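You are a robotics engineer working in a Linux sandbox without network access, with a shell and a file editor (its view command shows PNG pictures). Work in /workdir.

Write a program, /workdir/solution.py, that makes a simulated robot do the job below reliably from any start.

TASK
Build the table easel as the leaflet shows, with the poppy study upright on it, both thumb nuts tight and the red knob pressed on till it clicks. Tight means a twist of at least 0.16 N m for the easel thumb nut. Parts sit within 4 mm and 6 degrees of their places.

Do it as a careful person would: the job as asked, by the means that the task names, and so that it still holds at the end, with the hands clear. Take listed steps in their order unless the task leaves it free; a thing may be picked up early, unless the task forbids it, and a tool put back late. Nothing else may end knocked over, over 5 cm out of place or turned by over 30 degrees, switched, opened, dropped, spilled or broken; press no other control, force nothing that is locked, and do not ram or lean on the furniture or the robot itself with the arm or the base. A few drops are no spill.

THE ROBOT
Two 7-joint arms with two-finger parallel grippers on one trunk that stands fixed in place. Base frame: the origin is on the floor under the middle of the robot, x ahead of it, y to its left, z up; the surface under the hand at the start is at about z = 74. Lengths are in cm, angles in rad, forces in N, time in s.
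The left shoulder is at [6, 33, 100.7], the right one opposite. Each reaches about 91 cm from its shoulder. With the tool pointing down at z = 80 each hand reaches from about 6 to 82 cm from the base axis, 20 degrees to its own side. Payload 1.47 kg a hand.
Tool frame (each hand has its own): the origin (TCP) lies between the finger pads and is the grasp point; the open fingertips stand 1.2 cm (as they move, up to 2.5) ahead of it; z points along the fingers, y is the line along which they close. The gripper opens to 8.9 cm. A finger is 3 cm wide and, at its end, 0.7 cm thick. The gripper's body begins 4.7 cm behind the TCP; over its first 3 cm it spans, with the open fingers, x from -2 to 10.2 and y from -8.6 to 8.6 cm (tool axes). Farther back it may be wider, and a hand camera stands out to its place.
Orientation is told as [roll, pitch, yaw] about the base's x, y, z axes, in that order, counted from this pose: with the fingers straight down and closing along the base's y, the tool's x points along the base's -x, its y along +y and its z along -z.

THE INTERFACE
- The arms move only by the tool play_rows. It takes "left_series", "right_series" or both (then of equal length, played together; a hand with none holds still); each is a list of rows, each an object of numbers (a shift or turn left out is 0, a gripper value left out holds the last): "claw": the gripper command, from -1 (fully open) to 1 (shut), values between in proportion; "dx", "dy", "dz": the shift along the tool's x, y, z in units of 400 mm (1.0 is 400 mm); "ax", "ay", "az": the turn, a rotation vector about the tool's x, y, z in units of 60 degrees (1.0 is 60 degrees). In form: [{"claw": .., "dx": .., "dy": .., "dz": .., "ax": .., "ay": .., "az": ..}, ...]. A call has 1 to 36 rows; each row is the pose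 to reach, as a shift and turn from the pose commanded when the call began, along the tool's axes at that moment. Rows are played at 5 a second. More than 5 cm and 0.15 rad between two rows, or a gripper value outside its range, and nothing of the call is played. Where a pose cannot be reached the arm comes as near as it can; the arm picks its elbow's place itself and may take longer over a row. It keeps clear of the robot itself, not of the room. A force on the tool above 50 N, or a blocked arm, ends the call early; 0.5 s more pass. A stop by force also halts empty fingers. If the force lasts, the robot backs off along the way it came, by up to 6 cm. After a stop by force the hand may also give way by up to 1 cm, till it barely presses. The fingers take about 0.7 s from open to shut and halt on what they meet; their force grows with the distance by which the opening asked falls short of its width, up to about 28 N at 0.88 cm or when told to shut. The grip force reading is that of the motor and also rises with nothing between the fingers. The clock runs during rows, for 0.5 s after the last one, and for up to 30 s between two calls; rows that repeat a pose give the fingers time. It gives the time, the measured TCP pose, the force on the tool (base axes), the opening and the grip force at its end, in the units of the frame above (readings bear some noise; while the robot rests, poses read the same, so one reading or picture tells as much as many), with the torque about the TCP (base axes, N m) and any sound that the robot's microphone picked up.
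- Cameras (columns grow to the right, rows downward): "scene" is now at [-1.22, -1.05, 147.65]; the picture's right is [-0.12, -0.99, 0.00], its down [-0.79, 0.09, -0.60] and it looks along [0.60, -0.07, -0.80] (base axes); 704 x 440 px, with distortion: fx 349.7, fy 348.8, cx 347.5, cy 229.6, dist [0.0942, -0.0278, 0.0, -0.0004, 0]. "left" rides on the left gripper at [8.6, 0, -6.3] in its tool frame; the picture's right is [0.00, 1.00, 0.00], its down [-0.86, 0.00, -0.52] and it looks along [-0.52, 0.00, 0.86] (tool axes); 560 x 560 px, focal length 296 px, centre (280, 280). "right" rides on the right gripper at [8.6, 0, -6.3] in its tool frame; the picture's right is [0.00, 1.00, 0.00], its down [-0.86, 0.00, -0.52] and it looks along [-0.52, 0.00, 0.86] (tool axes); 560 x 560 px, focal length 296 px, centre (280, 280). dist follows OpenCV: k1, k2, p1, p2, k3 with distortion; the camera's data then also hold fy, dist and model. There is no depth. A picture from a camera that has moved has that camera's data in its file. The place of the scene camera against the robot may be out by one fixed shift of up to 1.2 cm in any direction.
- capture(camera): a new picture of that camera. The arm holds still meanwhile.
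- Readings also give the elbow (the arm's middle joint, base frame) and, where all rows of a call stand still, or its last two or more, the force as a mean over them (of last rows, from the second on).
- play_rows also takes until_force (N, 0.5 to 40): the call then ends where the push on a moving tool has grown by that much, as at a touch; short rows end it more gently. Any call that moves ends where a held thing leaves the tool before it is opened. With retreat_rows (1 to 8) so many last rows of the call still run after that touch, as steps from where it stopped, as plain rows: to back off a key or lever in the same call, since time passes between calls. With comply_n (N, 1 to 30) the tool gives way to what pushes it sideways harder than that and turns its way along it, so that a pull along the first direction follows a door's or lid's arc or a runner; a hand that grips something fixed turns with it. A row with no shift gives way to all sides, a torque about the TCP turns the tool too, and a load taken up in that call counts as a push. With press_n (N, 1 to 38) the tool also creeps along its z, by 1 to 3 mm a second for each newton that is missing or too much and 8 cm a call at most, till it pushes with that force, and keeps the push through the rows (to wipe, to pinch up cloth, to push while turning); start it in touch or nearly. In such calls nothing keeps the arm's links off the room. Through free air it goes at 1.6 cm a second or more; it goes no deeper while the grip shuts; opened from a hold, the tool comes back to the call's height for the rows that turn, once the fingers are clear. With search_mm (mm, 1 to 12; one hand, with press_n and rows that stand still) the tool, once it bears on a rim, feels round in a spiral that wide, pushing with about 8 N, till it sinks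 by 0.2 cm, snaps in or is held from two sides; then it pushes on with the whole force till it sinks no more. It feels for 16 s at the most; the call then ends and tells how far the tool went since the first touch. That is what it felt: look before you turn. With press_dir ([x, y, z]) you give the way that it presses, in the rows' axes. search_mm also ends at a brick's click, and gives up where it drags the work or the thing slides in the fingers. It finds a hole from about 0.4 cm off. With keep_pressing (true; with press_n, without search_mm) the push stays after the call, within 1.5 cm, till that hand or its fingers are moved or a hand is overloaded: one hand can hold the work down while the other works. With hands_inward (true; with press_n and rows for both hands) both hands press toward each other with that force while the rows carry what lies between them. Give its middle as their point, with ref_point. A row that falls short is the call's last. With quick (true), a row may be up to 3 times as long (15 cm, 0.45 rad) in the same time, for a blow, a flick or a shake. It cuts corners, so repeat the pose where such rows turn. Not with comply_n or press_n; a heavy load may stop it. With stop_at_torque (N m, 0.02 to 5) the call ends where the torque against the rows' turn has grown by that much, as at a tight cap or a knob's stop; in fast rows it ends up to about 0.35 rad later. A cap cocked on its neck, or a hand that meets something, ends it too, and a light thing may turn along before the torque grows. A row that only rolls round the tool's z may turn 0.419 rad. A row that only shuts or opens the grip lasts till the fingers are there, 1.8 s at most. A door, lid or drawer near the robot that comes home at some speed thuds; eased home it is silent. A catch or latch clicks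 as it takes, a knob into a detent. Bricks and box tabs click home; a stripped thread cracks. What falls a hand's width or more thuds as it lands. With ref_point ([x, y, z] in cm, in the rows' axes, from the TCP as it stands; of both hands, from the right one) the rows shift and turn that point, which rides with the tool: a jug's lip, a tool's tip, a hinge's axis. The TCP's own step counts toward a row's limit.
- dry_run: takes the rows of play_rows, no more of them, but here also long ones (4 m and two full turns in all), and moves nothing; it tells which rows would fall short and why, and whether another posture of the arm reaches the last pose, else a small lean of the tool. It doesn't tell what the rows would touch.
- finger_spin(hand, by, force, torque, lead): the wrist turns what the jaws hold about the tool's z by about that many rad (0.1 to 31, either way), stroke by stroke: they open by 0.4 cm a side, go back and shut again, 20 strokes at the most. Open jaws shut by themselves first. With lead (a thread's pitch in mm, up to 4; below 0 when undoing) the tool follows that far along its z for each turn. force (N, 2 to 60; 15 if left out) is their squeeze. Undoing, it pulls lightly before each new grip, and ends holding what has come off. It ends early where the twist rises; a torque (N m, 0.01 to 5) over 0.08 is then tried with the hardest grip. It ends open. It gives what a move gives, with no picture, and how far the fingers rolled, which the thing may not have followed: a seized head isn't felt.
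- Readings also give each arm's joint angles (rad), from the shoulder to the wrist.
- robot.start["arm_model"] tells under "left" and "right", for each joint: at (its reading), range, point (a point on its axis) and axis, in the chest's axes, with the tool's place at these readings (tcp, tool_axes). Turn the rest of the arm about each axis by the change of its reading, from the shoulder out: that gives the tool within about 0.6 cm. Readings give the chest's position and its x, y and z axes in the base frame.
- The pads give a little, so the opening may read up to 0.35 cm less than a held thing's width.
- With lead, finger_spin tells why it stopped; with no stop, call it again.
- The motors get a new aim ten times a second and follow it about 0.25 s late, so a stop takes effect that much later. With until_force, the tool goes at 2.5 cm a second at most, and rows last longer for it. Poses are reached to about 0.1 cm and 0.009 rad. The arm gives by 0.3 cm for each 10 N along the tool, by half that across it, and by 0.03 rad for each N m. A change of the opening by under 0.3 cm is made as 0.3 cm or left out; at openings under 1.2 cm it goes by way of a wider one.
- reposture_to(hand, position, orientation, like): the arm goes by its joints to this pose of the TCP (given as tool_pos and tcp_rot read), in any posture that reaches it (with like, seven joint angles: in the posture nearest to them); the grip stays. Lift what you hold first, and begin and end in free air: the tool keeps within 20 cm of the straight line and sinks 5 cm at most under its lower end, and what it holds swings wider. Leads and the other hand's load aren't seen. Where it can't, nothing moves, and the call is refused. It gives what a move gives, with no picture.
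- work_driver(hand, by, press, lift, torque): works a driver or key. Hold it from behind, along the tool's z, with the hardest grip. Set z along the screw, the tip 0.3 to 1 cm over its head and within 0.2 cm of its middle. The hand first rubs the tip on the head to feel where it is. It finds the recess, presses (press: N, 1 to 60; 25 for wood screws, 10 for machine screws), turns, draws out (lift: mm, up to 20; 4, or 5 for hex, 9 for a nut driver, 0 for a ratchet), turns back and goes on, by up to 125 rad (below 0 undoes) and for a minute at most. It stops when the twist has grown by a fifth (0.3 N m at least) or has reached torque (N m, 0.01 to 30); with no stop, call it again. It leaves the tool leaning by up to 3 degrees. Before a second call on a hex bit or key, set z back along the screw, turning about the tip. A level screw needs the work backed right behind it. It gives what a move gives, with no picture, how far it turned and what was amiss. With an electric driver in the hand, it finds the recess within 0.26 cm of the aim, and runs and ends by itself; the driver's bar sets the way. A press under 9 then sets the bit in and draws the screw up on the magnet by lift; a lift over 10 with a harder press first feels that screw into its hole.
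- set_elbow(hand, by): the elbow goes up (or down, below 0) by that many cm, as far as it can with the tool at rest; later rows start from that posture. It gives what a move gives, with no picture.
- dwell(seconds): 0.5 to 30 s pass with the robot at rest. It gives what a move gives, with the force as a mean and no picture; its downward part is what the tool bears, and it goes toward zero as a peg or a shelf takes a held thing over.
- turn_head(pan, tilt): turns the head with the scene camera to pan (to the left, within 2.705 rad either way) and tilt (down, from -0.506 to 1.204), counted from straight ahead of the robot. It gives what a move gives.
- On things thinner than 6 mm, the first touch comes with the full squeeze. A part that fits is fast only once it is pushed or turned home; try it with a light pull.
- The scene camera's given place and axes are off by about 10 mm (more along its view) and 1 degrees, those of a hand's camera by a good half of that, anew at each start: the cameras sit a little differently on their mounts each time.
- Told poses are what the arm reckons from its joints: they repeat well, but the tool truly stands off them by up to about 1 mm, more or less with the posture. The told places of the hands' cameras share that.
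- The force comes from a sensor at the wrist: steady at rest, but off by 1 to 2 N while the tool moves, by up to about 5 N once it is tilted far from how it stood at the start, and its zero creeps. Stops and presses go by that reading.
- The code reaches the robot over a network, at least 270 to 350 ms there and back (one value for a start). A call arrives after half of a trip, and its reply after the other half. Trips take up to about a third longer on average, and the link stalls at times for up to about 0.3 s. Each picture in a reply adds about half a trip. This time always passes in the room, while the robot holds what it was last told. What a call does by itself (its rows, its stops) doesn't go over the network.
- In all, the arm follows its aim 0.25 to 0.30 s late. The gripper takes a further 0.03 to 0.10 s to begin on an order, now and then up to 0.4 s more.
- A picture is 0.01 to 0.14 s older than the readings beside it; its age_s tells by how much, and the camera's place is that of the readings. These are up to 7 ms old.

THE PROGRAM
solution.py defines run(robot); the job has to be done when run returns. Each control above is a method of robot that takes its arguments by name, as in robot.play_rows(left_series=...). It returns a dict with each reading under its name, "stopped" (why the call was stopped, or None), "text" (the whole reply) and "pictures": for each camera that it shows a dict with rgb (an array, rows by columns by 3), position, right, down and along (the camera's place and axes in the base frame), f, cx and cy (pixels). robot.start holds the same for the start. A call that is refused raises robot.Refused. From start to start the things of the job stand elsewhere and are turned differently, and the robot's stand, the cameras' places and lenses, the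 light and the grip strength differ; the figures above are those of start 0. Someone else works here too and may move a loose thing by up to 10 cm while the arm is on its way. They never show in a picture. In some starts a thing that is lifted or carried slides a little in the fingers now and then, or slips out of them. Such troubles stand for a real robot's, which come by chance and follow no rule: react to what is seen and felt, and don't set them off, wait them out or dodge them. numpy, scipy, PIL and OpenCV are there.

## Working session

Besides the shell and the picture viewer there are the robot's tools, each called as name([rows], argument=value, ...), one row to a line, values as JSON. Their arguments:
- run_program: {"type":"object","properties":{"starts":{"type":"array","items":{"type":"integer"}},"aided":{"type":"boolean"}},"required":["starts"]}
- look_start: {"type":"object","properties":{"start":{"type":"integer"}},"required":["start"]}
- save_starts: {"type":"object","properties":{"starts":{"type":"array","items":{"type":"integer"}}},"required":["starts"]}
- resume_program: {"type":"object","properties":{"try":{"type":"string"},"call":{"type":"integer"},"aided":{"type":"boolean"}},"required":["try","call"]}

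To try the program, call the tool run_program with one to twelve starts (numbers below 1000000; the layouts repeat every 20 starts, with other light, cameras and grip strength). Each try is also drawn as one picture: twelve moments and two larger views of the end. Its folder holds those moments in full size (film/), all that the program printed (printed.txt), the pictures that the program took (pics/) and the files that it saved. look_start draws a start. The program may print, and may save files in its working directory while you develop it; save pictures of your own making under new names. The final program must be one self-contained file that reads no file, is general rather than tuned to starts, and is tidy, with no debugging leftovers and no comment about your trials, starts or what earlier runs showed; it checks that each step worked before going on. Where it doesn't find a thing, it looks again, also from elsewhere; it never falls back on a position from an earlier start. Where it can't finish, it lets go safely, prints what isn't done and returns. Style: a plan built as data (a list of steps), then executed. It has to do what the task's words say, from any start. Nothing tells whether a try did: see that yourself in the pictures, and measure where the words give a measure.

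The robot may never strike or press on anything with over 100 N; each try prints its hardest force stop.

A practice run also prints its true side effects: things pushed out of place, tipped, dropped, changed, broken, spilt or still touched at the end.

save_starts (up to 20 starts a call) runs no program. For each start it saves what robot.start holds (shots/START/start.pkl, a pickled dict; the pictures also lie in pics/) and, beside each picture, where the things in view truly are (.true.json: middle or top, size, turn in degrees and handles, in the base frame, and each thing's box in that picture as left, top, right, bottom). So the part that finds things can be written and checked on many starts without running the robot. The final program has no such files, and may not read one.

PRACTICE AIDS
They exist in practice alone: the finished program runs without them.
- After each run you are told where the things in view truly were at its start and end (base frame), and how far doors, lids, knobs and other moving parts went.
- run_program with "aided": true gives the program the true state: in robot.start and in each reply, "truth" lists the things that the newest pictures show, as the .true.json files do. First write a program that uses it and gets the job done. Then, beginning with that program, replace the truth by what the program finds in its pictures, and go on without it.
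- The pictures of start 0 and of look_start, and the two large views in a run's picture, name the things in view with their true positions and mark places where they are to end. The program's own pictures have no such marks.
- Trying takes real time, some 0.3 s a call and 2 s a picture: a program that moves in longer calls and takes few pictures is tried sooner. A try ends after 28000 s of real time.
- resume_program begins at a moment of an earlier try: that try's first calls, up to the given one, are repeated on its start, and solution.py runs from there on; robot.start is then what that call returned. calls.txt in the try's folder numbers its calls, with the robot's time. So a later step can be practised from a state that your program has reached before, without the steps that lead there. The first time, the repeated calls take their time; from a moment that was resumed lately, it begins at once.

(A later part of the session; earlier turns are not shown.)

```bash
cd /workdir; sed -n 208,280p src/j_build.py; cat src/i_handle.py
```

```text
        """A place for the base at which the hands can do every step."""
        sites = np.array(list(itertools.product(np.arange(44, 60, 2.5), np.arange(-16, 9, 3.0),
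                                                (-0.3, -0.15, 0, 0.15, 0.3))))
        costs = self.best_tracks(sites)[1]
        promise, tried = costs + (((sites - (51, -6, 0)) / (6, 7, 0.25)) ** 2).sum(1), []
        while promise.min() < 100 and len(tried) < (4 if min(tried, default=[99])[0] < HOPELESS else 14):
            k = promise.argmin()
            tried.append((costs[k] + self.rehearse(sites[k]), k))
            promise += 4 * np.exp(-(((sites - sites[k]) / (3, 3.5, 0.18)) ** 2).sum(1))
        if not tried:
            raise Trouble("there is no room to turn the base")
        return sites[min(tried)[1]]

    def drag(self, track):
        """Drags the base along as much of the track as one grip allows."""
        base, options = self.scene.base, []
        obstacles = self.scene.room() + self.scene.boxes([base] + self.scene.riders())
        for stance in self.picks(base, self.wishes(base.kind)):
            linkage, tools = stance.arm.linkage, track @ stance.grip.T
            hand = hand_boxes(stance.grip.width + 2 * stance.grip.play)
            gaps = hand.gaps(tools, obstacles)
            q, count = linkage.follow(stance.q[None], stance.T[None])[0], 0
            for tool, room in zip(tools, gaps):
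                q, reached = linkage.follow(q, tool[None], 5)
                if (not reached[0] or room < 0.4 or linkage.strain(q)[0][0] > 2
                        or linkage.links(q).touch(obstacles, 1.5)):
                    break
                count += 1
            options.append((stance.cost - 5 * count / len(track), count, stance))
        _, count, stance = min([o for o in options if o[1]] or [(0, 0, None)], key=lambda o: o[0])
        if not count:
            raise Trouble("no hand can get at the base")
        arm = stance.arm
        swept = hand_boxes(WIDE_OPEN).at(track[:count] @ stance.grip.T)
        if self.other(arm).boxes().touch(swept.grown(12)):
            self.retire(self.other(arm), swept.grown(6))
        if self.grasp(base, stance):
            LOG("drag", count, "of", len(track))
            try:
                lifted = [pose(0.12 * Z) @ T @ inv(base.local) for T in track[:count]]
                arm.play(arm.path(pose(0.12 * Z) @ arm.aim, *lifted, step=1.8)
                         + [pose(-0.12 * Z) @ lifted[-1]])
            finally:
                T = arm.tool @ inv(stance.grip.T)
                base.set(flat(*T[:2, 3], yaw_of(T)))
                self.let_go(arm)
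            arm.move(pose(base.LIFT / 2) @ arm.aim)
            self.spread(arm)
            if not self.scene.confirms(self.look(arm), base):
                self.relocate(base, base.T[:3, 3])

    def base_serves(self, step):
        """Whether the base is at its site, or near enough to it for a step."""
        scene, off = self.scene, np.array(gap(self.scene.base.T, flat(*self.site)))
        return (off < (1.2, 0.08)).all() or (
            (off < (3, 0.2)).all() and step.seat is not None
            and self.easiest(step, scene.base.T, scene.boxes(scene.loose()))[0] < HOPELESS)

    def place_base(self, step):
        """Brings the base to its site, or back there if it has strayed."""
        base = self.scene.base
        if self.site is None:
            self.site = self.choose_site()
            self.work_room = self.WORK_ROOM.at(flat(*self.site))
        for _ in range(7):
            if self.base_serves(step):
                return
            for arm in self.arms:
                self.empty_hand(arm)
            tracks, costs = self.best_tracks([self.site])
            LOG("base track", costs[0], tracks[0][[7, 15]])
            if costs[0] > 100:
                self.site = None
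# ---------------------------------------------------------------------------- handling parts

class Handler(Mover):
    """Finds loose parts, takes them up and sets them down."""
    ABOVE = pose(0.35 * Z)    # a part is planned to be set down so much higher than it will be
    work_room = Boxes()       # where parts are better not set down

    def look(self, *arms):
        return [arm.capture(self.other(arm)) for arm in arms]

    def overview(self, arm, spots):
        """Pictures from above; each spot is the camera's position and the hand's yaw and lean."""
        views = []
        for position, yaw, lean in spots:
            T = pose(axes=DOWN) @ turn(Z, yaw) @ turn(Y, lean)
            tools = np.array([shift(*(position - (T @ CAMERA)[:3, 3]))
                              @ T @ turn(Z, slack) for slack in (0, 0.4, -0.4)])
            q, costs = self.postures(arm, tools, self.obstacles(arm))
            costs[arm.hand(WIDE_OPEN).gaps(tools, self.obstacles(arm)) < 2] = np.inf
            best = np.argmin(costs + (0, 1, 1))
            if costs[best] < np.inf and self.attempt_travel(arm, tools[best], q[best]):
                views += self.look(arm)
        return views

    def survey(self, aside=0.0):
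        """Pictures of the whole table from both hands."""
        views = []
        for arm, y, side in zip(self.arms, (14, -30), (1, -1)):
            views += self.overview(arm, [((31, y + aside, 116), 0, 0.25),
                                         ((44, y - aside, 116), side * PI / 2, 0.25),
                                         ((60, y + aside, 116), PI, 0.54)])
        return views

    def views_round(self, point):
        """Pictures of a place on the table from three sides, by an empty hand."""
        arm = min(self.arms, key=lambda arm: 100 * bool(arm.load)
                  + np.linalg.norm(point + 4 * Y - arm.linkage.shoulder))
        tall = any(np.linalg.norm((t.T[:3, 3] - point)[:2]) < 25 for t in self.scene.riders())
        height, out = 41 if tall else 32, (point - arm.linkage.shoulder) * (1, 1, 0)
        middle = arm.linkage.shoulder * (1, 1, 0) + unit(out) * np.clip(np.linalg.norm(out), 32, 58)
        bearing, spots = -np.arctan2(out[1], out[0]), []
        for swing, lean in ((PI, 0.54), (PI / 2, 0.3), (-PI / 2, 0.3)):
            side = (pose(axes=DOWN) @ turn(Z, bearing + swing))[:3, 0]
            spots.append((middle + (TABLE + height) * Z + side * (0.54 - lean) * height,
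                          bearing + swing, lean))
        return self.overview(arm, spots)

    def take_stock(self):
        """Calibrates the cameras and finds everything, looking again for what is missing."""
        scene, views = self.scene, []
        for aside in (0, 9, -9):
            views += self.survey(aside)
            if not scene.base.guess and scene.calibrate(views):
                for arm in self.arms[::-1]:
                    x, y = scene.base.T[:2, 3]
                    views += self.overview(arm, [((min(x - 3, 62), y, 106), PI, 0.54)])
                scene.calibrate(views)
            if scene.base.guess:
                scene.chart_table(views)
                scene.take_stock(views, anyhow=aside < 0)
                scene.refine(views)
                scene.chart_table(views)
            LOG("missing", [t.kind.name for t in scene.things if not t.guess])
            if len(scene.known()) == len(scene.things):
                return
        raise Trouble("not found: " + ", ".join(t.kind.name for t in scene.things if not t.guess))

    def relocate(self, thing, near):
        """Looks for a thing that is not where it was thought to be, and checks the others too."""
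        scene, views = self.scene, self.look(*self.arms)
        for more, least in ((lambda: self.views_round(near), 0.67), (self.survey, 0.6),
                            (lambda: self.survey(9), 0.5)):
            views += more()
            if scene.find(thing, views, True, least):
                LOG("found again:", thing.kind.name, thing.T[:3, 3], thing.T[2, :3], thing.level)
                return scene.review(views, [thing])
        raise Trouble(f"the {thing.kind.name} cannot be found")

    # ---- taking up

    def wishes(self, kind, below=np.inf):
        """The pairs of arm and grip for a kind of part, with their costs, up to some cost."""
        return {(arm, grip): grip.cost
                for arm in self.arms for grip in kind.grips if grip.cost < below}

    def picks(self, thing, wishes, gone=()):
        """Stances for taking a thing where it is, if some others were gone. A grip that has
        failed on it costs more."""
        parts = [thing.T @ T for T in thing.kind.turns]
        found = self.stances(wishes, parts, thing.exit, self.scene.boxes([thing, *gone]))
        for stance in found:
            stance.cost += thing.misses[stance.arm, stance.grip]
        return sorted(found, key=lambda stance: stance.cost)

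    def grasp(self, thing, stance):
        """Closes the hand on a thing. If a look shows it elsewhere, it is only found again."""
        arm, grip = stance.arm, stance.grip
        opening = grip.width + 2 * grip.play
        LOG("grasp", thing.kind.name, arm.side, (list(thing.kind.grips) + thing.makeshifts + [grip]).index(grip), round(stance.cost, 2), stance.T[:3, 3])
        self.travel(arm, stance.hover, stance.q, stance.sweep(), opening)
        least = 0.55 if thing.carrier else max(0.78 - 0.06 * thing.misses["unclear"], 0.55)
        if not self.scene.confirms(self.look(arm), thing, least) and not thing.carrier:
            thing.misses["unclear"] += 1
            self.relocate(thing, thing.T[:3, 3])
            return False
        part = thing.T @ thing.kind.turns[stance.tag]
        if thing.kind.axis is not None:
            part = pose(part[:3, 3], aligned(stance.T @ inv(grip.T), part, thing.kind.axis))
        goal = part @ grip.T
        LOG("off by", gap(goal, stance.T))
        if (gap(goal, stance.T) > np.array([1.0, 0.2])).any():
            return False
        way = stance.hover[:3, 3] - stance.T[:3, 3]
        sides = hand_boxes(opening + 2).at(along(goal, way, [0.35, 0.6]))
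        near = 1 if sides.touch(self.scene.boxes([thing]), 0.5) or not thing.level else 0.6
        arm.move(pose(near * way) @ goal, opening=opening)
        arm.move(goal, step=0.5, until_force=5)
        if gap(goal, arm.tool)[0] < 0.3 and self.still_there(arm, thing):
            if grip.dip:
                arm.move(goal @ shift(0, 0, grip.dip), step=0.07, until_force=2)
            arm.set_fingers(0)
            if -0.5 < arm.opening - grip.width < 0.3:
                thing.set(inv(arm.tool) @ part, arm, shift(0, 0, finger_reach(grip.width) - 0.7))
                arm.load, arm.grip, arm.clicked = thing, grip, False
                return True
            arm.set_fingers(opening)
        LOG("missed")
        thing.misses[arm, grip] += 1
        arm.move(pose(way) @ goal)
        if not thing.carrier:
            self.scene.find(thing, self.views_round(thing.T[:3, 3]), True, 0.6)
        return False

    def still_there(self, arm, thing):
        """Whether a last look from between the open fingers leaves no doubt about the thing."""
        seen, nudge = self.scene.sightings(thing, self.look(arm)), Guess(cm=0.1, rad=0.01)
        seen[0].chain = seen[0].chain + [nudge]
        fit(seen, [nudge])
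        LOG("still there", len(seen[0]), support(seen), SHOW([seen[0].view], seen))
        return len(seen[0]) < 40 or support(seen) > 0.45

    def take(self, thing, stance):
        """Grasps and lifts a thing, and sees how it sits in the fingers."""
        arm, way = stance.arm, thing.exit
        if not self.grasp(thing, stance):
            return False
        arm.move(pose(unit(way)) @ arm.aim, pose(way) @ arm.aim)
        self.check_load(arm)
        return True

    def check_load(self, arm, *others, earlier=()):
        """Measures the held thing anew, with any things that it is to meet; gives the sightings
        of those."""
        if not arm.holds():
            raise Trouble(f"the {arm.load.kind.name} is no longer in the fingers")
        views = self.look(arm, self.other(arm)) if others else self.look(arm)
        places = [thing.T for thing in others]
        _, *seen = self.scene.measure(views, [arm.load, *others], earlier)
        guess = arm.load.guess
        LOG("in hand", to_twist(inv(guess.nominal) @ guess.T))
        if (gap(guess.nominal, guess.T) > np.array([0.25, 0.04])).any():
            guess.settle((1, 0, 1, 0, 1, 0))
        for thing, sightings, T in zip(others, seen, places):
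            if gap(T, thing.T)[0] > 1.5 or in_view(sightings) and support(sightings) < 0.45:
                raise Trouble(f"the {thing.kind.name} is not where it was")
        return sum(seen, [])

    # ---- setting down

    def held(self, arm):
        """The grip that the hand has on its load, as last seen."""
        return Grip(inv(arm.load.local), arm.grip.width, 0, arm.grip.play)

    def let_go(self, arm):
        arm.load, arm.engaged = None, False
        arm.set_fingers(min(arm.grip.width + 2 * arm.grip.play, WIDE_OPEN))
        self.withdraw(arm, 1.5)

    def set_down(self, arm, stance):
        """Carries the load to a stance over the table and leaves it there."""
        thing = arm.load
        self.travel(arm, stance.hover, stance.q, stance.sweep())
        part = inv(self.ABOVE) @ stance.T @ inv(stance.grip.T)
        self.check_load(arm)
        goal = part @ inv(thing.local)
        arm.move(pose(0.7 * thing.LIFT) @ goal)
        if not arm.move(pose(0.8 * Z) @ goal, step=0.5, until_force=5):
            raise Trouble(f"something is in the way of the {thing.kind.name}")
        arm.move(pose(-0.3 * Z) @ goal, step=0.12, until_force=2.5)
        thing.set(part)
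        thing.misses.clear()
        self.let_go(arm)

    def spots(self, thing, keep_out, rest):
        """Free places for a thing in holders and on the table, the likeliest to serve first."""
        scene, kind = self.scene, thing.kind
        x, y = np.mgrid[scene.near_edge + 3:78:3, -51:40:3].reshape(2, -1)
        points = np.column_stack([x, y, np.full(len(x), TABLE)])
        reach = np.min([np.linalg.norm((points - arm.linkage.shoulder)[:, :2], axis=1)
                        for arm in self.arms], 0)
        cost = (0.03 * np.linalg.norm(points - thing.T[:3, 3], axis=1) + ((reach - 46) / 14) ** 2
                + 2 * np.exp((scene.near_edge - x) / 7))
        yaws = [0] if kind.stands_round(rest) else np.arange(12) * PI / 6
        places = np.array([pose(p) @ turn(Z, yaw) for p in points for yaw in yaws])
        poses, body = places @ rest, kind.shape.body
        gaps = np.minimum(body.gaps(poses, scene.boxes([thing])), body.gaps(poses, keep_out) + 1.0)
        a, b, _ = abs(body.at(rest).corners()).max((0, 1)) + 2
        floor = np.mgrid[-a:a:int(2 * a) * 1j, -b:b:int(2 * b) * 1j, 0:1].reshape(3, -1)
        cells = Chart.cells((places[:, :3, :3] @ floor + places[:, :3, 3:]).transpose(0, 2, 1))
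        cells = np.clip(cells, 0, np.array(Chart.SIZE) - 1)
        free = scene.bare[cells[..., 0], cells[..., 1]].all(1) & (gaps > 1.3)
        cost = np.repeat(cost, len(yaws)) + 0.5 * (3 - gaps) + self.random.uniform(0, 0.6, len(poses))
        order = np.argsort(cost + 3 * (body.gaps(poses, self.work_room) < 0))
        return scene.free_slots(thing) + list(poses[order[free[order]]])

    def putting(self, thing, nows, laters, keep_out):
        """A stance, if there is one, for setting a thing down with one of the wishes in nows, such
        that one of those in laters can take it up again. If none of nows can set it down the
        usual way up, it is laid on a side from which another grip can."""
        kind, turns, things = thing.kind, thing.kind.turns, self.scene.boxes([thing])
        size, rests = 24 if len(turns) < 8 else 4, kind.rests[:1]
        if not kind.suited(nows, rests[0]):
            laters = kind.suited(self.wishes(kind), rests[0])
            rests = [rest for rest in kind.rests if kind.suited(nows, rest) and kind.suited(laters, rest)]
        for rest in rests:
            spots = self.spots(thing, keep_out, rest)
            for first in range(0, min(len(spots), 16 * size), size):
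                parts = np.array([T @ spin for T in spots[first:first + size] for spin in turns])
                puts, again = self.stances(nows, self.ABOVE @ parts, thing.LIFT, things), {}
                for s in self.stances(laters, parts, thing.LIFT, things)[::-1] if puts else []:
                    again[s.tag // len(turns)] = s.cost + laters[s.arm, s.grip]
                options = [(s.cost + nows[s.arm, s.grip] + again[s.tag // len(turns)], s)
                           for s in puts if s.tag // len(turns) in again]
                if options:
                    return min(options, key=lambda option: option[0])[1]
        return None

    def hand_over(self, arm, wanted):
        """Passes the load to the other hand, in the air and in one of the wanted grips; tells
        whether there was a way to."""
        thing, taker, obstacles = arm.load, self.other(arm), self.obstacles(arm)
        holder = hand_boxes(arm.opening + 2 * arm.grip.play).at(along(SAME, -Z, (0, 3)))
        parts = [pose((40, 0, 116), R) @ pose(-thing.kind.middle)
                 for R in Rotation.from_quat(self.random.normal(size=(80, 4))).as_matrix()]
        tools, options = parts @ inv(thing.local), []
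        q, costs = self.postures(arm, tools, obstacles)
        costs[arm.hand().gaps(tools, obstacles + self.trunk) < 3] = np.inf
        wanted = [grip for who, grip in wanted if who is taker and not taker.load]
        for grip, (tag, spin) in itertools.product(wanted, enumerate(thing.kind.turns)):
            sweep = hand_boxes(grip.width + 2 * grip.play).at(spin @ along(grip.T, -grip.T[:3, 2], (0, 3, 7)))
            if len(options) < 300 and not sweep.at(thing.local).touch(holder, 0.3):
                goals = parts @ spin @ grip.T
                hovers = goals @ shift(0, 0, -7)
                postures, total = self.postures(taker, hovers, obstacles)
                total += costs + grip.cost
                total[sweep.gaps(parts, obstacles + self.trunk) < 2] = np.inf
                options += [(k, Stance(taker, grip, goals[k], hovers[k], postures[k], total[k], tag))
                            for k in np.flatnonzero(total < np.inf)]
        for k, stance in sorted(options, key=lambda option: option[1].cost)[:60]:
            links = arm.linkage.links(q[k][None]), taker.linkage.links(stance.q[None])
            if stance.sweep().touch(links[0], 2.5) or links[1].touch(holder.at(tools[k]), 2.5):
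                continue
            LOG("hand over", thing.kind.name)
            with contextlib.suppress(NoWay):
                arm.engaged = False
                self.travel(arm, tools[k], q[k])
                arm.engaged = True
                if not self.grasp(thing, stance):
                    break
                self.let_go(arm)
                return True
        arm.engaged = False
        return False

    def set_aside(self, arm, laters, keep_out=Boxes()):
        """Sets the load down where one of the wishes in laters, or else any, can take it again.
        If this hand cannot, the other one does."""
        thing = arm.load
        for holder in (arm, self.other(arm)):
            if holder is arm or self.hand_over(arm, self.wishes(thing.kind, SPARE)):
                for wishes in (laters, self.wishes(thing.kind)):
                    stance = self.putting(thing, {(holder, self.held(holder)): 0}, wishes, keep_out)
                    if stance:
                        return self.set_down(holder, stance)
        raise Trouble(f"the {thing.kind.name} can be neither set down nor handed over")

    def regrip(self, arm, wanted):
        """Brings the load nearer to being held in one of the wanted ways."""
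        kind = arm.load.kind
        stance = self.putting(arm.load, {(arm, self.held(arm)): 0}, wanted, Boxes())
        if stance:
            self.set_down(arm, stance)
        elif not (self.hand_over(arm, wanted) or self.hand_over(arm, self.wishes(kind, SPARE))):
            self.set_aside(arm, wanted)

    def take_up(self, thing, laters, keep_out=Boxes(), waiting=()):
        """Takes up a loose thing, best in a grip that can set it down for one of the wishes in
        laters, and gives the arm. Loose parts that hem it in go first, but not those that are
        themselves waiting for it."""
        waiting = [thing, *waiting]
        for _ in range(5):
            wishes = list(itertools.product(self.arms, thing.kind.grips + thing.makeshifts))
            picks = {(s.arm, s.grip): s for s in self.picks(thing, wishes)[::-1]}
            if not picks:
                hemmed = self.picks(thing, wishes, set(self.scene.movable()) - set(waiting))
                if not hemmed:
                    thing.misses["hemmed in"] += 1
                    raise Trouble(f"no hand can get at the {thing.kind.name}")
                self.clear(hemmed[0].sweep().grown(1.2), waiting)
                continue
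            nows = {wish: s.cost for wish, s in sorted(picks.items(), key=lambda p: p[1].cost)[:8]}
            put = self.putting(thing, nows, laters, keep_out)
            pick = picks[(put.arm, put.grip) if put else next(iter(nows))]
            if self.take(thing, pick):
                return pick.arm
        raise Trouble(f"the {thing.kind.name} could not be taken up")

    def shift_thing(self, thing, keep_out, waiting=()):
        """Moves a loose part out of some room, to where it is easy to take up again."""
        laters = self.wishes(thing.kind, 0.5)
        self.set_aside(self.take_up(thing, laters, keep_out, waiting), laters, keep_out)

    def empty_hand(self, arm):
        if arm.load:
            self.set_aside(arm, self.wishes(arm.load.kind, 0.5))

    def clear(self, boxes, waiting=()):
        """Moves the loose parts that lie within the boxes to places outside them."""
        for thing in self.scene.movable():
            if thing not in waiting and thing.shape.hull.at(thing.T).touch(boxes):
                LOG("clearing", thing.kind.name)
                self.shift_thing(thing, boxes.grown(0.5), waiting)
```

```bash
cd /workdir; cat src/g_scene.py
```

```text
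# ---------------------------------------------------------------------------- the scene

class Chart:
    """Pictures laid onto level planes over the table: rows along x, columns along y. It counts the
    pictures that see each cell and those that show a colour there. The known boxes hide cells;
    of them, those that are alike may show that colour themselves."""
    CELL, ORIGIN, SIZE = 0.3, np.array([12.0, -78.0]), (340, 430)

    def __init__(self, views, colour, heights, known, alike=None):
        total = np.zeros((len(heights), *self.SIZE, 2), np.float32)
        rows, columns = np.indices(self.SIZE, np.float32, sparse=True)
        for view in views:
            clear = view.clear_of(view.robot + known)
            shown = view.shows(colour) * (clear if alike is None else view.clear_of(view.robot + alike))
            layers = np.float32(np.dstack([shown, clear | shown]))
            lens = np.array([[view.f, 0, view.centre[0]], [0, view.f, view.centre[1]], [0, 0, 1]])
            for level, height in zip(total, heights):
                warp = lens @ inv(view.T)[:3] @ [[0, self.CELL, self.ORIGIN[0]],
                                                 [self.CELL, 0, self.ORIGIN[1]],
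                                                 [0, 0, TABLE + height], [0, 0, 1]]
                ahead = warp[2, 0] * columns + warp[2, 2] > -warp[2, 1] * rows
                cv2.accumulate(cv2.warpPerspective(layers, warp, self.SIZE[::-1],
                                                   flags=cv2.INTER_LINEAR | cv2.WARP_INVERSE_MAP),
                               level, np.uint8(ahead))
        self.hits, self.sights = total[..., 0], total[..., 1]
        self.seen = self.sights[0] > 0.5
        self.share = self.hits[0] / (self.sights[0] + 0.2)

    @classmethod
    def cells(cls, points):
        return np.int32(np.round((np.asarray(points)[..., :2] - cls.ORIGIN) / cls.CELL))

    @classmethod
    def stamp(cls, boxes, reach):
        """The boxes' footprint, in a square of cells about the origin."""
        mask = np.zeros((2 * reach + 1,) * 2, np.uint8)
        for corners in boxes.corners():
            points = np.int32(np.round((corners[:, 1::-1] / cls.CELL + reach) * 8))
            cv2.fillConvexPoly(mask, cv2.convexHull(points), 1, shift=3)
        return mask

    def matches(self, boxes, turn_of_symmetry, allowed, count):
        """The likeliest poses of a footprint that has this colour inside and another round it."""
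        radius = np.linalg.norm(boxes.corners()[..., :2], axis=2).max()
        yaws = np.arange(0, turn_of_symmetry, max(min(0.9 / radius, 0.26), 0.08))
        scores, stamps = [], [self.stamp(boxes.at(turn(Z, yaw)), int(radius / self.CELL) + 6)
                              for yaw in yaws]
        for inside in stamps:
            rim = (cv2.dilate(inside, np.ones((9, 9))) - cv2.dilate(inside, np.ones((3, 3))))
            scores.append(cv2.filter2D(self.share, -1, np.float32(inside / inside.sum()
                                                                  - rim / rim.sum())))
        best, which = np.max(scores, 0) * allowed, np.argmax(scores, 0)
        found = []
        while len(found) < count and best.max() > max([0.2] + [0.6 * f[1] for f in found]):
            cell = np.unravel_index(best.argmax(), best.shape)
            x, y = self.ORIGIN + self.CELL * np.array(cell)
            found.append((shift(x, y, TABLE) @ turn(Z, yaws[which[cell]]), best[cell]))
            taken = np.argwhere(ndimage.binary_dilation(stamps[which[cell]], iterations=4))
            taken = np.clip(taken + cell - len(stamps[0]) // 2, 0, np.array(self.SIZE) - 1)
            best[tuple(taken.T)] = 0
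        return found


class Cloud:
    """The room over the table, rated for holding an unknown thing of some colour."""
    HEIGHTS = np.arange(0.3, 27, 0.6)
    SCALE = np.array([Chart.CELL, Chart.CELL, 0.6])
    ORIGIN = np.r_[Chart.ORIGIN, TABLE - 0.3]

    def __init__(self, views, colour, known, alike, allowed):
        chart = Chart(views, colour, self.HEIGHTS, known, alike)
        share = np.moveaxis(chart.hits / (chart.sights + 0.7), 0, 2) ** 2 * allowed[..., None]
        self.share = np.pad(share, ((0, 0), (0, 0), (1, 0)), constant_values=-1)
        self.random = np.random.default_rng(2)

    def likeness(self, points, axes, middles):
        """How well the inner half of the points lies in the colour and the outer half beside it."""
        cells = np.rint((points @ axes.transpose(0, 2, 1) + middles[:, None] - self.ORIGIN) / self.SCALE)
        cells = np.clip(np.int32(cells), 0, np.array(self.share.shape) - 1)
        inner, outer = np.split(self.share[tuple(np.moveaxis(cells, 2, 0))], 2, 1)
        return inner.mean(1) - np.maximum(outer, 0).mean(1) - 0.004 * (middles[:, 2] - TABLE)

    def matches(self, kind, count):
        """The likeliest distinct poses of a kind of thing, each with its likeness."""
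        random, body, n = self.random, kind.shape.body, 1200
        points = kind.middle + (kind.half + 1.3) * random.uniform(-1, 1, (6000, 3))
        outside = (abs((points[:, None, None] - body.middle[:, None]) @ body.axes)[:, :, 0]
                   - body.half).max(2).min(1)
        inner, outer = points[outside < 0][:70], points[(outside > 0.5) & (outside < 1.3)]
        points = np.vstack([inner, outer[:len(inner)]]) - kind.middle
        cells = np.argwhere(self.share > max(0.4 * self.share.max(), 0.1))
        if not len(cells):
            return []
        weight = self.share[tuple(cells.T)] ** 3 * np.exp(-cells[:, 2] / 20.0)
        middles = self.ORIGIN + self.SCALE * random.choice(cells, n, p=weight / weight.sum())
        axes = Rotation.from_quat(random.normal(size=(n, 4))).as_matrix()
        score = self.likeness(points, axes, middles)
        for k, size in enumerate(np.geomspace(1.5, 0.12, 70)):
            turns = Rotation.from_rotvec(random.normal(size=middles.shape) * size * 1.5 * kind.swing)
            tried = axes @ turns.as_matrix(), middles + random.normal(size=middles.shape) * size / 2
            new = self.likeness(points, *tried)
            better = new > score
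            axes[better], middles[better], score[better] = tried[0][better], tried[1][better], new[better]
            order = np.argsort(-score)[:n if k < 30 else 300]
            axes, middles, score = axes[order], middles[order], score[order]
        found = []
        for R, middle, likeness in zip(axes, middles, score):
            T = pose(middle, R) @ pose(-kind.middle)
            if (len(found) < count and likeness > 0.6 * score[0]
                    and not any(kind.like(T, other, 1.2, 0.5) for other, _ in found)):
                found.append((T, np.sqrt(max(likeness, 0))))
        return found


class Thing:
    """One thing. Its guess is the pose of a pivot on its carrier (a hand, the base or, with
    None, the room), and the offset leads from that pivot to the thing's own frame."""
    LIFT = 8 * Z

    def __init__(self, kind):
        self.kind, self.shape = kind, kind.shape
        self.carrier, self.guess, self.offset = None, None, SAME
        self.level = True         # whether it is known to lie level
        self.exit = self.LIFT     # the way by which it comes free
        self.seat = None
        self.makeshifts = []
        self.misses = collections.Counter()    # failed tries at it, by arm and grip or by reason

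    @property
    def chain(self):
        return (self.carrier.chain if self.carrier else []) + [self.guess, self.offset]

    @property
    def local(self):
        return self.guess.T @ self.offset

    @property
    def T(self):
        return resolve(self.chain)[0]

    def set(self, local, carrier=None, pivot=None, level=True):
        """Without a pivot it gets one under its middle if it lies level, else one at its middle."""
        if pivot is None and level:
            boxes = self.shape.body.at(local)
            pivot = shift(*boxes.middle[0, :2], (boxes.middle - boxes.extent())[:, 2].min())
        elif pivot is None:
            pivot = local @ pose(self.kind.middle)
        self.carrier, self.guess, self.offset = carrier, Guess(pivot), inv(pivot) @ local
        self.level, self.exit = level, self.LIFT
        if not carrier:
            self.makeshifts = self.kind.makeshifts(local)

    def doubt(self, wide=1.0):
        """Opens the guess to a new fit, as far as the thing can have moved where it is."""
        if isinstance(self.carrier, Arm):
            self.guess.doubt((0.1 * wide, 0.07, 0.08 * wide), (0.012, 0.021 * wide - 0.009, 0.012), 0)
        elif self.carrier:
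            self.guess.doubt((0.05 * wide, 0.05 * wide, 0.08 * wide), 0.022, 0.8)
        elif self.level:
            self.guess.doubt((0.15 * wide, 0.15 * wide, 0.04),
                             (0.003, 0.003, 0.4 * wide * min(self.kind.swing.min(), 0.2)),
                             (1, 1, 0, 0, 0, 1))
        else:
            self.guess.doubt(0.08 * wide, 0.2 * wide * self.kind.swing)


@dataclass(order=True)
class Find:
    """A pose in which a thing may lie, and what speaks for it. The best has the most merit."""
    merit: float
    score: float = field(compare=False)
    share: float = field(compare=False)
    T: np.ndarray = field(default=None, compare=False)
    likeness: float = field(default=0.0, compare=False)
    level: bool = field(default=False, compare=False)


class Scene:
    """What is known about the table and the things on it."""
    STOCK = ("base", "leaflet", "stand", "study", "tray", "pin", "pin", "washer", "washer", "ledge",
             "rail", "upright", "upright", "mast", "clamp", "brace", "brace", "pot", "beaker",
             "knob", "nut", "nut")
    SURE = 0.72    # the share of a thing's edges that leaves no doubt about it

    def __init__(self):
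        self.things = [Thing(KINDS[name]) for name in self.STOCK]
        self.base = self.things[0]
        self.top = np.ones(Chart.SIZE, bool)
        self.bare = np.zeros(Chart.SIZE, bool)
        self.near_edge = 15.0

    def room(self):
        """The table, the wall behind it, the clutter on its far left and the side wall."""
        edge = self.near_edge
        return Boxes.of(((edge - 1, -78, 60), (120, 130, TABLE)),
                        ((edge + 70, -99, 60), (130, 130, 200)),
                        ((edge + 35, 50, 60), (120, 130, 102)), ((-50, -140, 60), (130, -90, 200)))

    def loose(self):
        """The parts that are not yet built in."""
        return [t for t in self.known() if t.kind.grips and t is not self.base and not t.carrier]

    def movable(self):
        """The loose parts that need no holder to stand in."""
        return [t for t in self.loose() if not self.slots(t.kind)]

    def slots(self, kind):
        """The poses in which holders take a kind of part."""
        return [holder.T @ offset for holder in self.known()
                for name, offset in HOLDERS.get(holder.kind.name, []) if name == kind.name]

    def free_slots(self, thing):
        taken = [t.T[:3, 3] for t in self.known([thing]) if t.kind is thing.kind]
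        return [T for T in self.slots(thing.kind)
                if all(np.linalg.norm(T[:3, 3] - place) > 1.5 for place in taken)]

    def riders(self):
        return [t for t in self.things if t.carrier is self.base]

    def every(self, name):
        return [t for t in self.things if t.kind.name == name]

    def known(self, without=()):
        """The things whose place is known, but for some and what rides on those."""
        return [t for t in self.things if t.guess and not {t, t.carrier or t} & set(without)]

    def boxes(self, without=(), which="hull"):
        return Boxes.join(getattr(t.shape, which).at(t.T) for t in self.known(without))

    def sightings(self, thing, views):
        cores = Boxes.join(t.shape.core.at(t.T) for t in self.known() if t is not thing)
        return [Sighting(view, thing.shape, thing.chain, view.robot + cores) for view in views]

    def measure(self, views, things, earlier=(), adjust=True):
        """Fits the things to the views and to earlier sightings of them, and gives the new
        sightings of each. A thing that they do not bear out is sought within wider bounds.
        Between several views the hands' poses are adjusted as well."""
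        drifts = list({view.drift: None for view in views + [s.view for s in earlier]})
        drifts = drifts * (adjust and len(drifts) > 1)
        guesses, bounds, results = [t.guess for t in things] + drifts, np.ones(len(things)), []
        before = [g.T for g in guesses]
        wanted = self.SURE + 0.12 * np.array([isinstance(t.carrier, Arm) or len(views) == 1
                                              for t in things])
        counts = np.array([sum(map(len, self.sightings(thing, views))) for thing in things])
        for _ in range(3):
            for guess, T in zip(guesses, before):
                guess.T = T
            for thing, wide in zip(things, bounds):
                thing.doubt(wide)
            for drift in drifts:
                drift.doubt(*DRIFT, 0)
            seen = [self.sightings(thing, views) for thing in things]
            rough = [(v.drift, 4 * v.drift.cov) for v in views if v.drift in drifts]
            rough += [(thing.guess, thing.guess.cov) for thing in things[::-1]]
            fit(sum(seen, list(earlier)), guesses, rough)
            LOG("measured", [(t.kind.name, [len(x) for x in s], round(support(s), 2)) for t, s in zip(things, seen)], bounds.max(), SHOW(views, sum(seen, [])))
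            shares = np.array([support(s, 0.85 * count) for s, count in zip(seen, counts)])
            shares = np.where(counts < 15, wanted, shares)
            merit = shares.sum() - 0.06 * np.log(bounds).sum()
            results.append((merit, seen, [g.T for g in guesses]))
            if (shares >= wanted).all():
                break
            bounds = bounds * np.where(shares < wanted, 3, 1)
        _, seen, poses = max(results, key=lambda result: result[0])
        for guess, T in zip(guesses, poses):
            guess.T = T
        return seen

    def confirms(self, views, thing, least=0.55):
        """Measures one thing; if the views do not bear it out, its guess stays as it was."""
        before = thing.guess.T
        seen = self.measure(views, [thing], adjust=False)[0]
        distance, angle = gap(before, thing.guess.T)
        jump = distance + angle * thing.kind.half.max()
        if jump < 2 and support(seen) > max(least, 0.68 * (jump > 0.7)):
            return True
        thing.guess.T = before
        return False

    def chart_table(self, views):
        """Finds the table top and the room on it that nothing unknown takes up."""
        chart = Chart(views, "table", [0], self.boxes().grown(0.5))
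        bare = chart.share > 0.35
        rows = np.flatnonzero(bare.sum(1) > 0.5 * chart.seen.sum(1) + 20)
        self.near_edge = Chart.ORIGIN[0] + Chart.CELL * rows[0]
        depth = slice(rows[0], rows[0] + int(70 / Chart.CELL))
        columns = np.flatnonzero(bare[depth].sum(0) > 0.4 * chart.seen[depth].sum(0) + 10)
        self.top = np.zeros(Chart.SIZE, bool)
        self.top[depth, columns[0]:columns[-1] + 1] = True
        self.bare = self.top & ndimage.binary_closing(bare | ~chart.seen, iterations=2)

    def footprints(self, thing, rest, views):
        """Rough level poses of a thing, each with its likeness, among no other known things."""
        kind = thing.kind
        if kind.name == "leaflet":
            x, y = np.indices(Chart.SIZE) * Chart.CELL + Chart.ORIGIN[:, None, None]
            behind = (abs(x - self.base.T[0, 3] - 16) < 12) & (abs(y - self.base.T[1, 3]) < 20)
            askew = turn(Z, -PI / 2 - 0.3)
            foot = Boxes.of(((-21, 0, 0), (21, 3, 1))).at(askew)
            return [(T @ askew @ inv(rest), 1.0) for T, _ in
                    Chart(views, kind.colour, [0], Boxes()).matches(foot, 0.61, behind, 1)]
        boxes = kind.shape.body.at(rest)
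        height = (boxes.middle + boxes.extent())[:, 2].max()
        chart = Chart(views, kind.colour, [0.6 * height], self.boxes([thing]).grown(0.3))
        if kind.stands_round(rest):
            return chart.matches(boxes, 0.01, self.top, 3)
        spins = 2 if boxes.extent()[:, :2].max() > 2.4 else 8
        return [(T @ turn(Z, 2 * PI * k / spins), likeness)
                for T, likeness in chart.matches(boxes, PI, self.top, 3) for k in range(spins)]

    def lying(self, thing, views, rests, wide=1.0):
        """Guesses for a thing that lies on the table: (guess, offset, likeness, whether level)."""
        for rest in rests:
            size = thing.shape.body.at(rest).extent().max(0)[:2]
            for T, likeness in self.footprints(thing, rest, views):
                yield (Guess(T, (*wide * (0.4 + 0.03 * size), 0.02),
                             (0.002, 0.002, min(wide * 0.5 / size.max(), 0.2))), rest, likeness, True)

    def slotted(self, thing):
        """The same for a thing that is in a holder."""
        for T in self.free_slots(thing):
            yield Guess(T, (0.4, 0.4, 0.05), 0.03), SAME, 0.4, True

    def tumbled(self, thing, views):
        """The same for a thing that may lie anyhow, also on other things."""
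        kind = thing.kind
        alike = Boxes.join(t.shape.hull.at(t.T) for t in self.known([thing])
                           if t.kind.colour in (kind.colour, "white"))
        cloud = Cloud(views, kind.colour, self.boxes([thing]).grown(0.3), alike.grown(0.3), self.top)
        for T, likeness in cloud.matches(kind, 20):
            settling = Rotation.from_rotvec(kind.settling(T))
            for tip in [np.eye(3)] + [settling.as_matrix()] * int(0.08 < settling.magnitude() < 0.6):
                middle = pose(moved(T, kind.middle), tip @ T[:3, :3])
                yield Guess(middle, 0.4, kind.swing), pose(-kind.middle), likeness, False

    def oddness(self, thing, T):
        """How much speaks against a thing's lying in a pose: it is sunk into the table or a wall,
        borne by nothing, or tilted with nothing to lean on."""
        body, room, others = thing.shape.body.at(T), self.room(), self.boxes([thing])
        if body.touch(room, -0.7) or not body.touch(room[:1] + others, 0.8):
            return 0.6
        steady = body.touch(others, 0.4) or np.linalg.norm(thing.kind.settling(T)) < 0.12
        return 0.05 if steady else 0.2

    def find(self, thing, views, anyhow=False, least=0.0):
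        """Looks for a thing in its holder and all over the table, lying as usual or anyhow. It is
        taken as found if enough speaks for it, and at least the given share of its edges. Of poses
        that do about as well, the usual one wins, or the one that explains more edges."""
        kind, cores, found = thing.kind, self.boxes([thing], "core"), [Find(0, 0, 0)]
        group = [(kind.shape, SAME)] + [(KINDS[name].shape, offset)
                                        for name, offset in HOLDERS.get(kind.name, [])]

        def rate(guess, offset, likeness, level):
            seen = [Sighting(view, shape, [guess, offset @ place], view.robot + cores)
                    for view in views for shape, place in group]
            spread = guess.cov / 4
            fit(seen, [guess], [(guess, guess.cov)] + [(guess, spread)] * (not level))
            T, edges = guess.T @ offset, sum(s.support() for s in seen)
            score = support(seen) + 0.6 * likeness + 0.4 * (marked(seen) - 0.5)
            score -= 0 if level else self.oddness(thing, T)
            LOG("     ", kind.name, guess.T[:3, 3], T[2, :3], level, likeness, support(seen), marked(seen), sum(map(len, seen)), score)
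            merit = score + 0.2 * np.log1p(edges) + 0.08 * kind.lies_as_usual(T)
            return Find(merit, score, support(seen), T, likeness, level)

        rests = kind.rests if anyhow else kind.rests[:1]
        sources = [itertools.chain(self.slotted(thing), self.lying(thing, views, rests)),
                   self.lying(thing, views, rests[:1], 2.5)]
        for source in sources + [self.tumbled(thing, views)] * (anyhow and thing is not self.base):
            found += itertools.starmap(rate, source)
            best = max(found)
            if best.score > 0.95 and best.share > self.SURE + 0.08 * anyhow:
                break
        if best.score > 0.8 and best.level:
            middle = pose(moved(best.T, kind.middle))
            turned = Guess(middle @ turn(Z, PI), (0.1, 0.1, 0.02), (0.002, 0.002, 0.01))
            best = max(best, rate(turned, inv(middle) @ best.T, best.likeness, True))
        if best.score < 0.95 or best.share < least:
            return False
        thing.set(best.T, level=best.level)
        return True

    def calibrate(self, views):
        """Finds the base and, from its several views, how the cameras sit on the hands."""
        mounts = list({view.mount: None for view in views})
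        start, best = [(m.T, m.cov) for m in mounts], (0.75, None, None)
        wide = Guess(cm=0.9, rad=(0.012, 0.012, 0.04)).cov
        for T, _ in self.footprints(self.base, SAME, views)[:2]:
            for mount, (M, cov) in zip(mounts, start):
                mount.T, mount.home, mount.cov = M, M, cov
            self.base.guess = Guess(T, (1, 1, 0.02), (0.001, 0.001, 0.06))
            seen = [s for s in self.sightings(self.base, views) if len(s) > 40]
            slack = [Guess(cm=0.06, rad=0.002) for _ in seen]
            for s, guess in zip(seen, slack):
                s.chain = s.chain + [guess]
            fit(seen, [self.base.guess] + mounts + slack, [(guess, wide) for guess in slack])
            LOG("base", support(seen), [round(support([s]), 2) for s in seen])
            best = max(best, (support(seen), self.base.guess, [m.T for m in mounts]),
                       key=lambda entry: entry[0])
        _, self.base.guess, fitted = best
        for k, mount in enumerate(mounts):
            mount.T, mount.cov = (fitted[k], start[k][1] / 9) if fitted else start[k]
            mount.home = mount.T
        return fitted is not None

    def refine(self, views):
        """Adjusts the cameras and the larger wooden things to each other."""
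        things = [t for t in self.known() if t.kind.colour in ("beech", "walnut") and t.level]
        for thing in things:
            thing.guess.doubt((0.2, 0.2, 0.01), (0.001, 0.001, 0.02))
        links = {link: None for view in views for link in (view.drift, view.mount)}
        fit([s for t in things for s in self.sightings(t, views)],
            [t.guess for t in things] + list(links), reaches=(2.5, 1.8))

    def take_stock(self, views, anyhow):
        """Looks for every thing whose place is not known."""
        for thing in self.things:
            if not thing.guess and self.find(thing, views, anyhow):
                for name, offset in HOLDERS.get(thing.kind.name, []):
                    for rider in [t for t in self.every(name) if not t.guess][:1]:
                        rider.set(thing.T @ offset)

    def review(self, views, without):
        """Checks the things on the table against the views, and finds those that have moved."""
        for thing in self.known(without):
            if (not thing.carrier and thing.kind.name != "leaflet"
                    and in_view(self.sightings(thing, views)) and not self.confirms(views, thing)):
                LOG("review:", thing.kind.name, "is doubtful")
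                self.find(thing, views, bool(thing.kind.grips), self.SURE)
```

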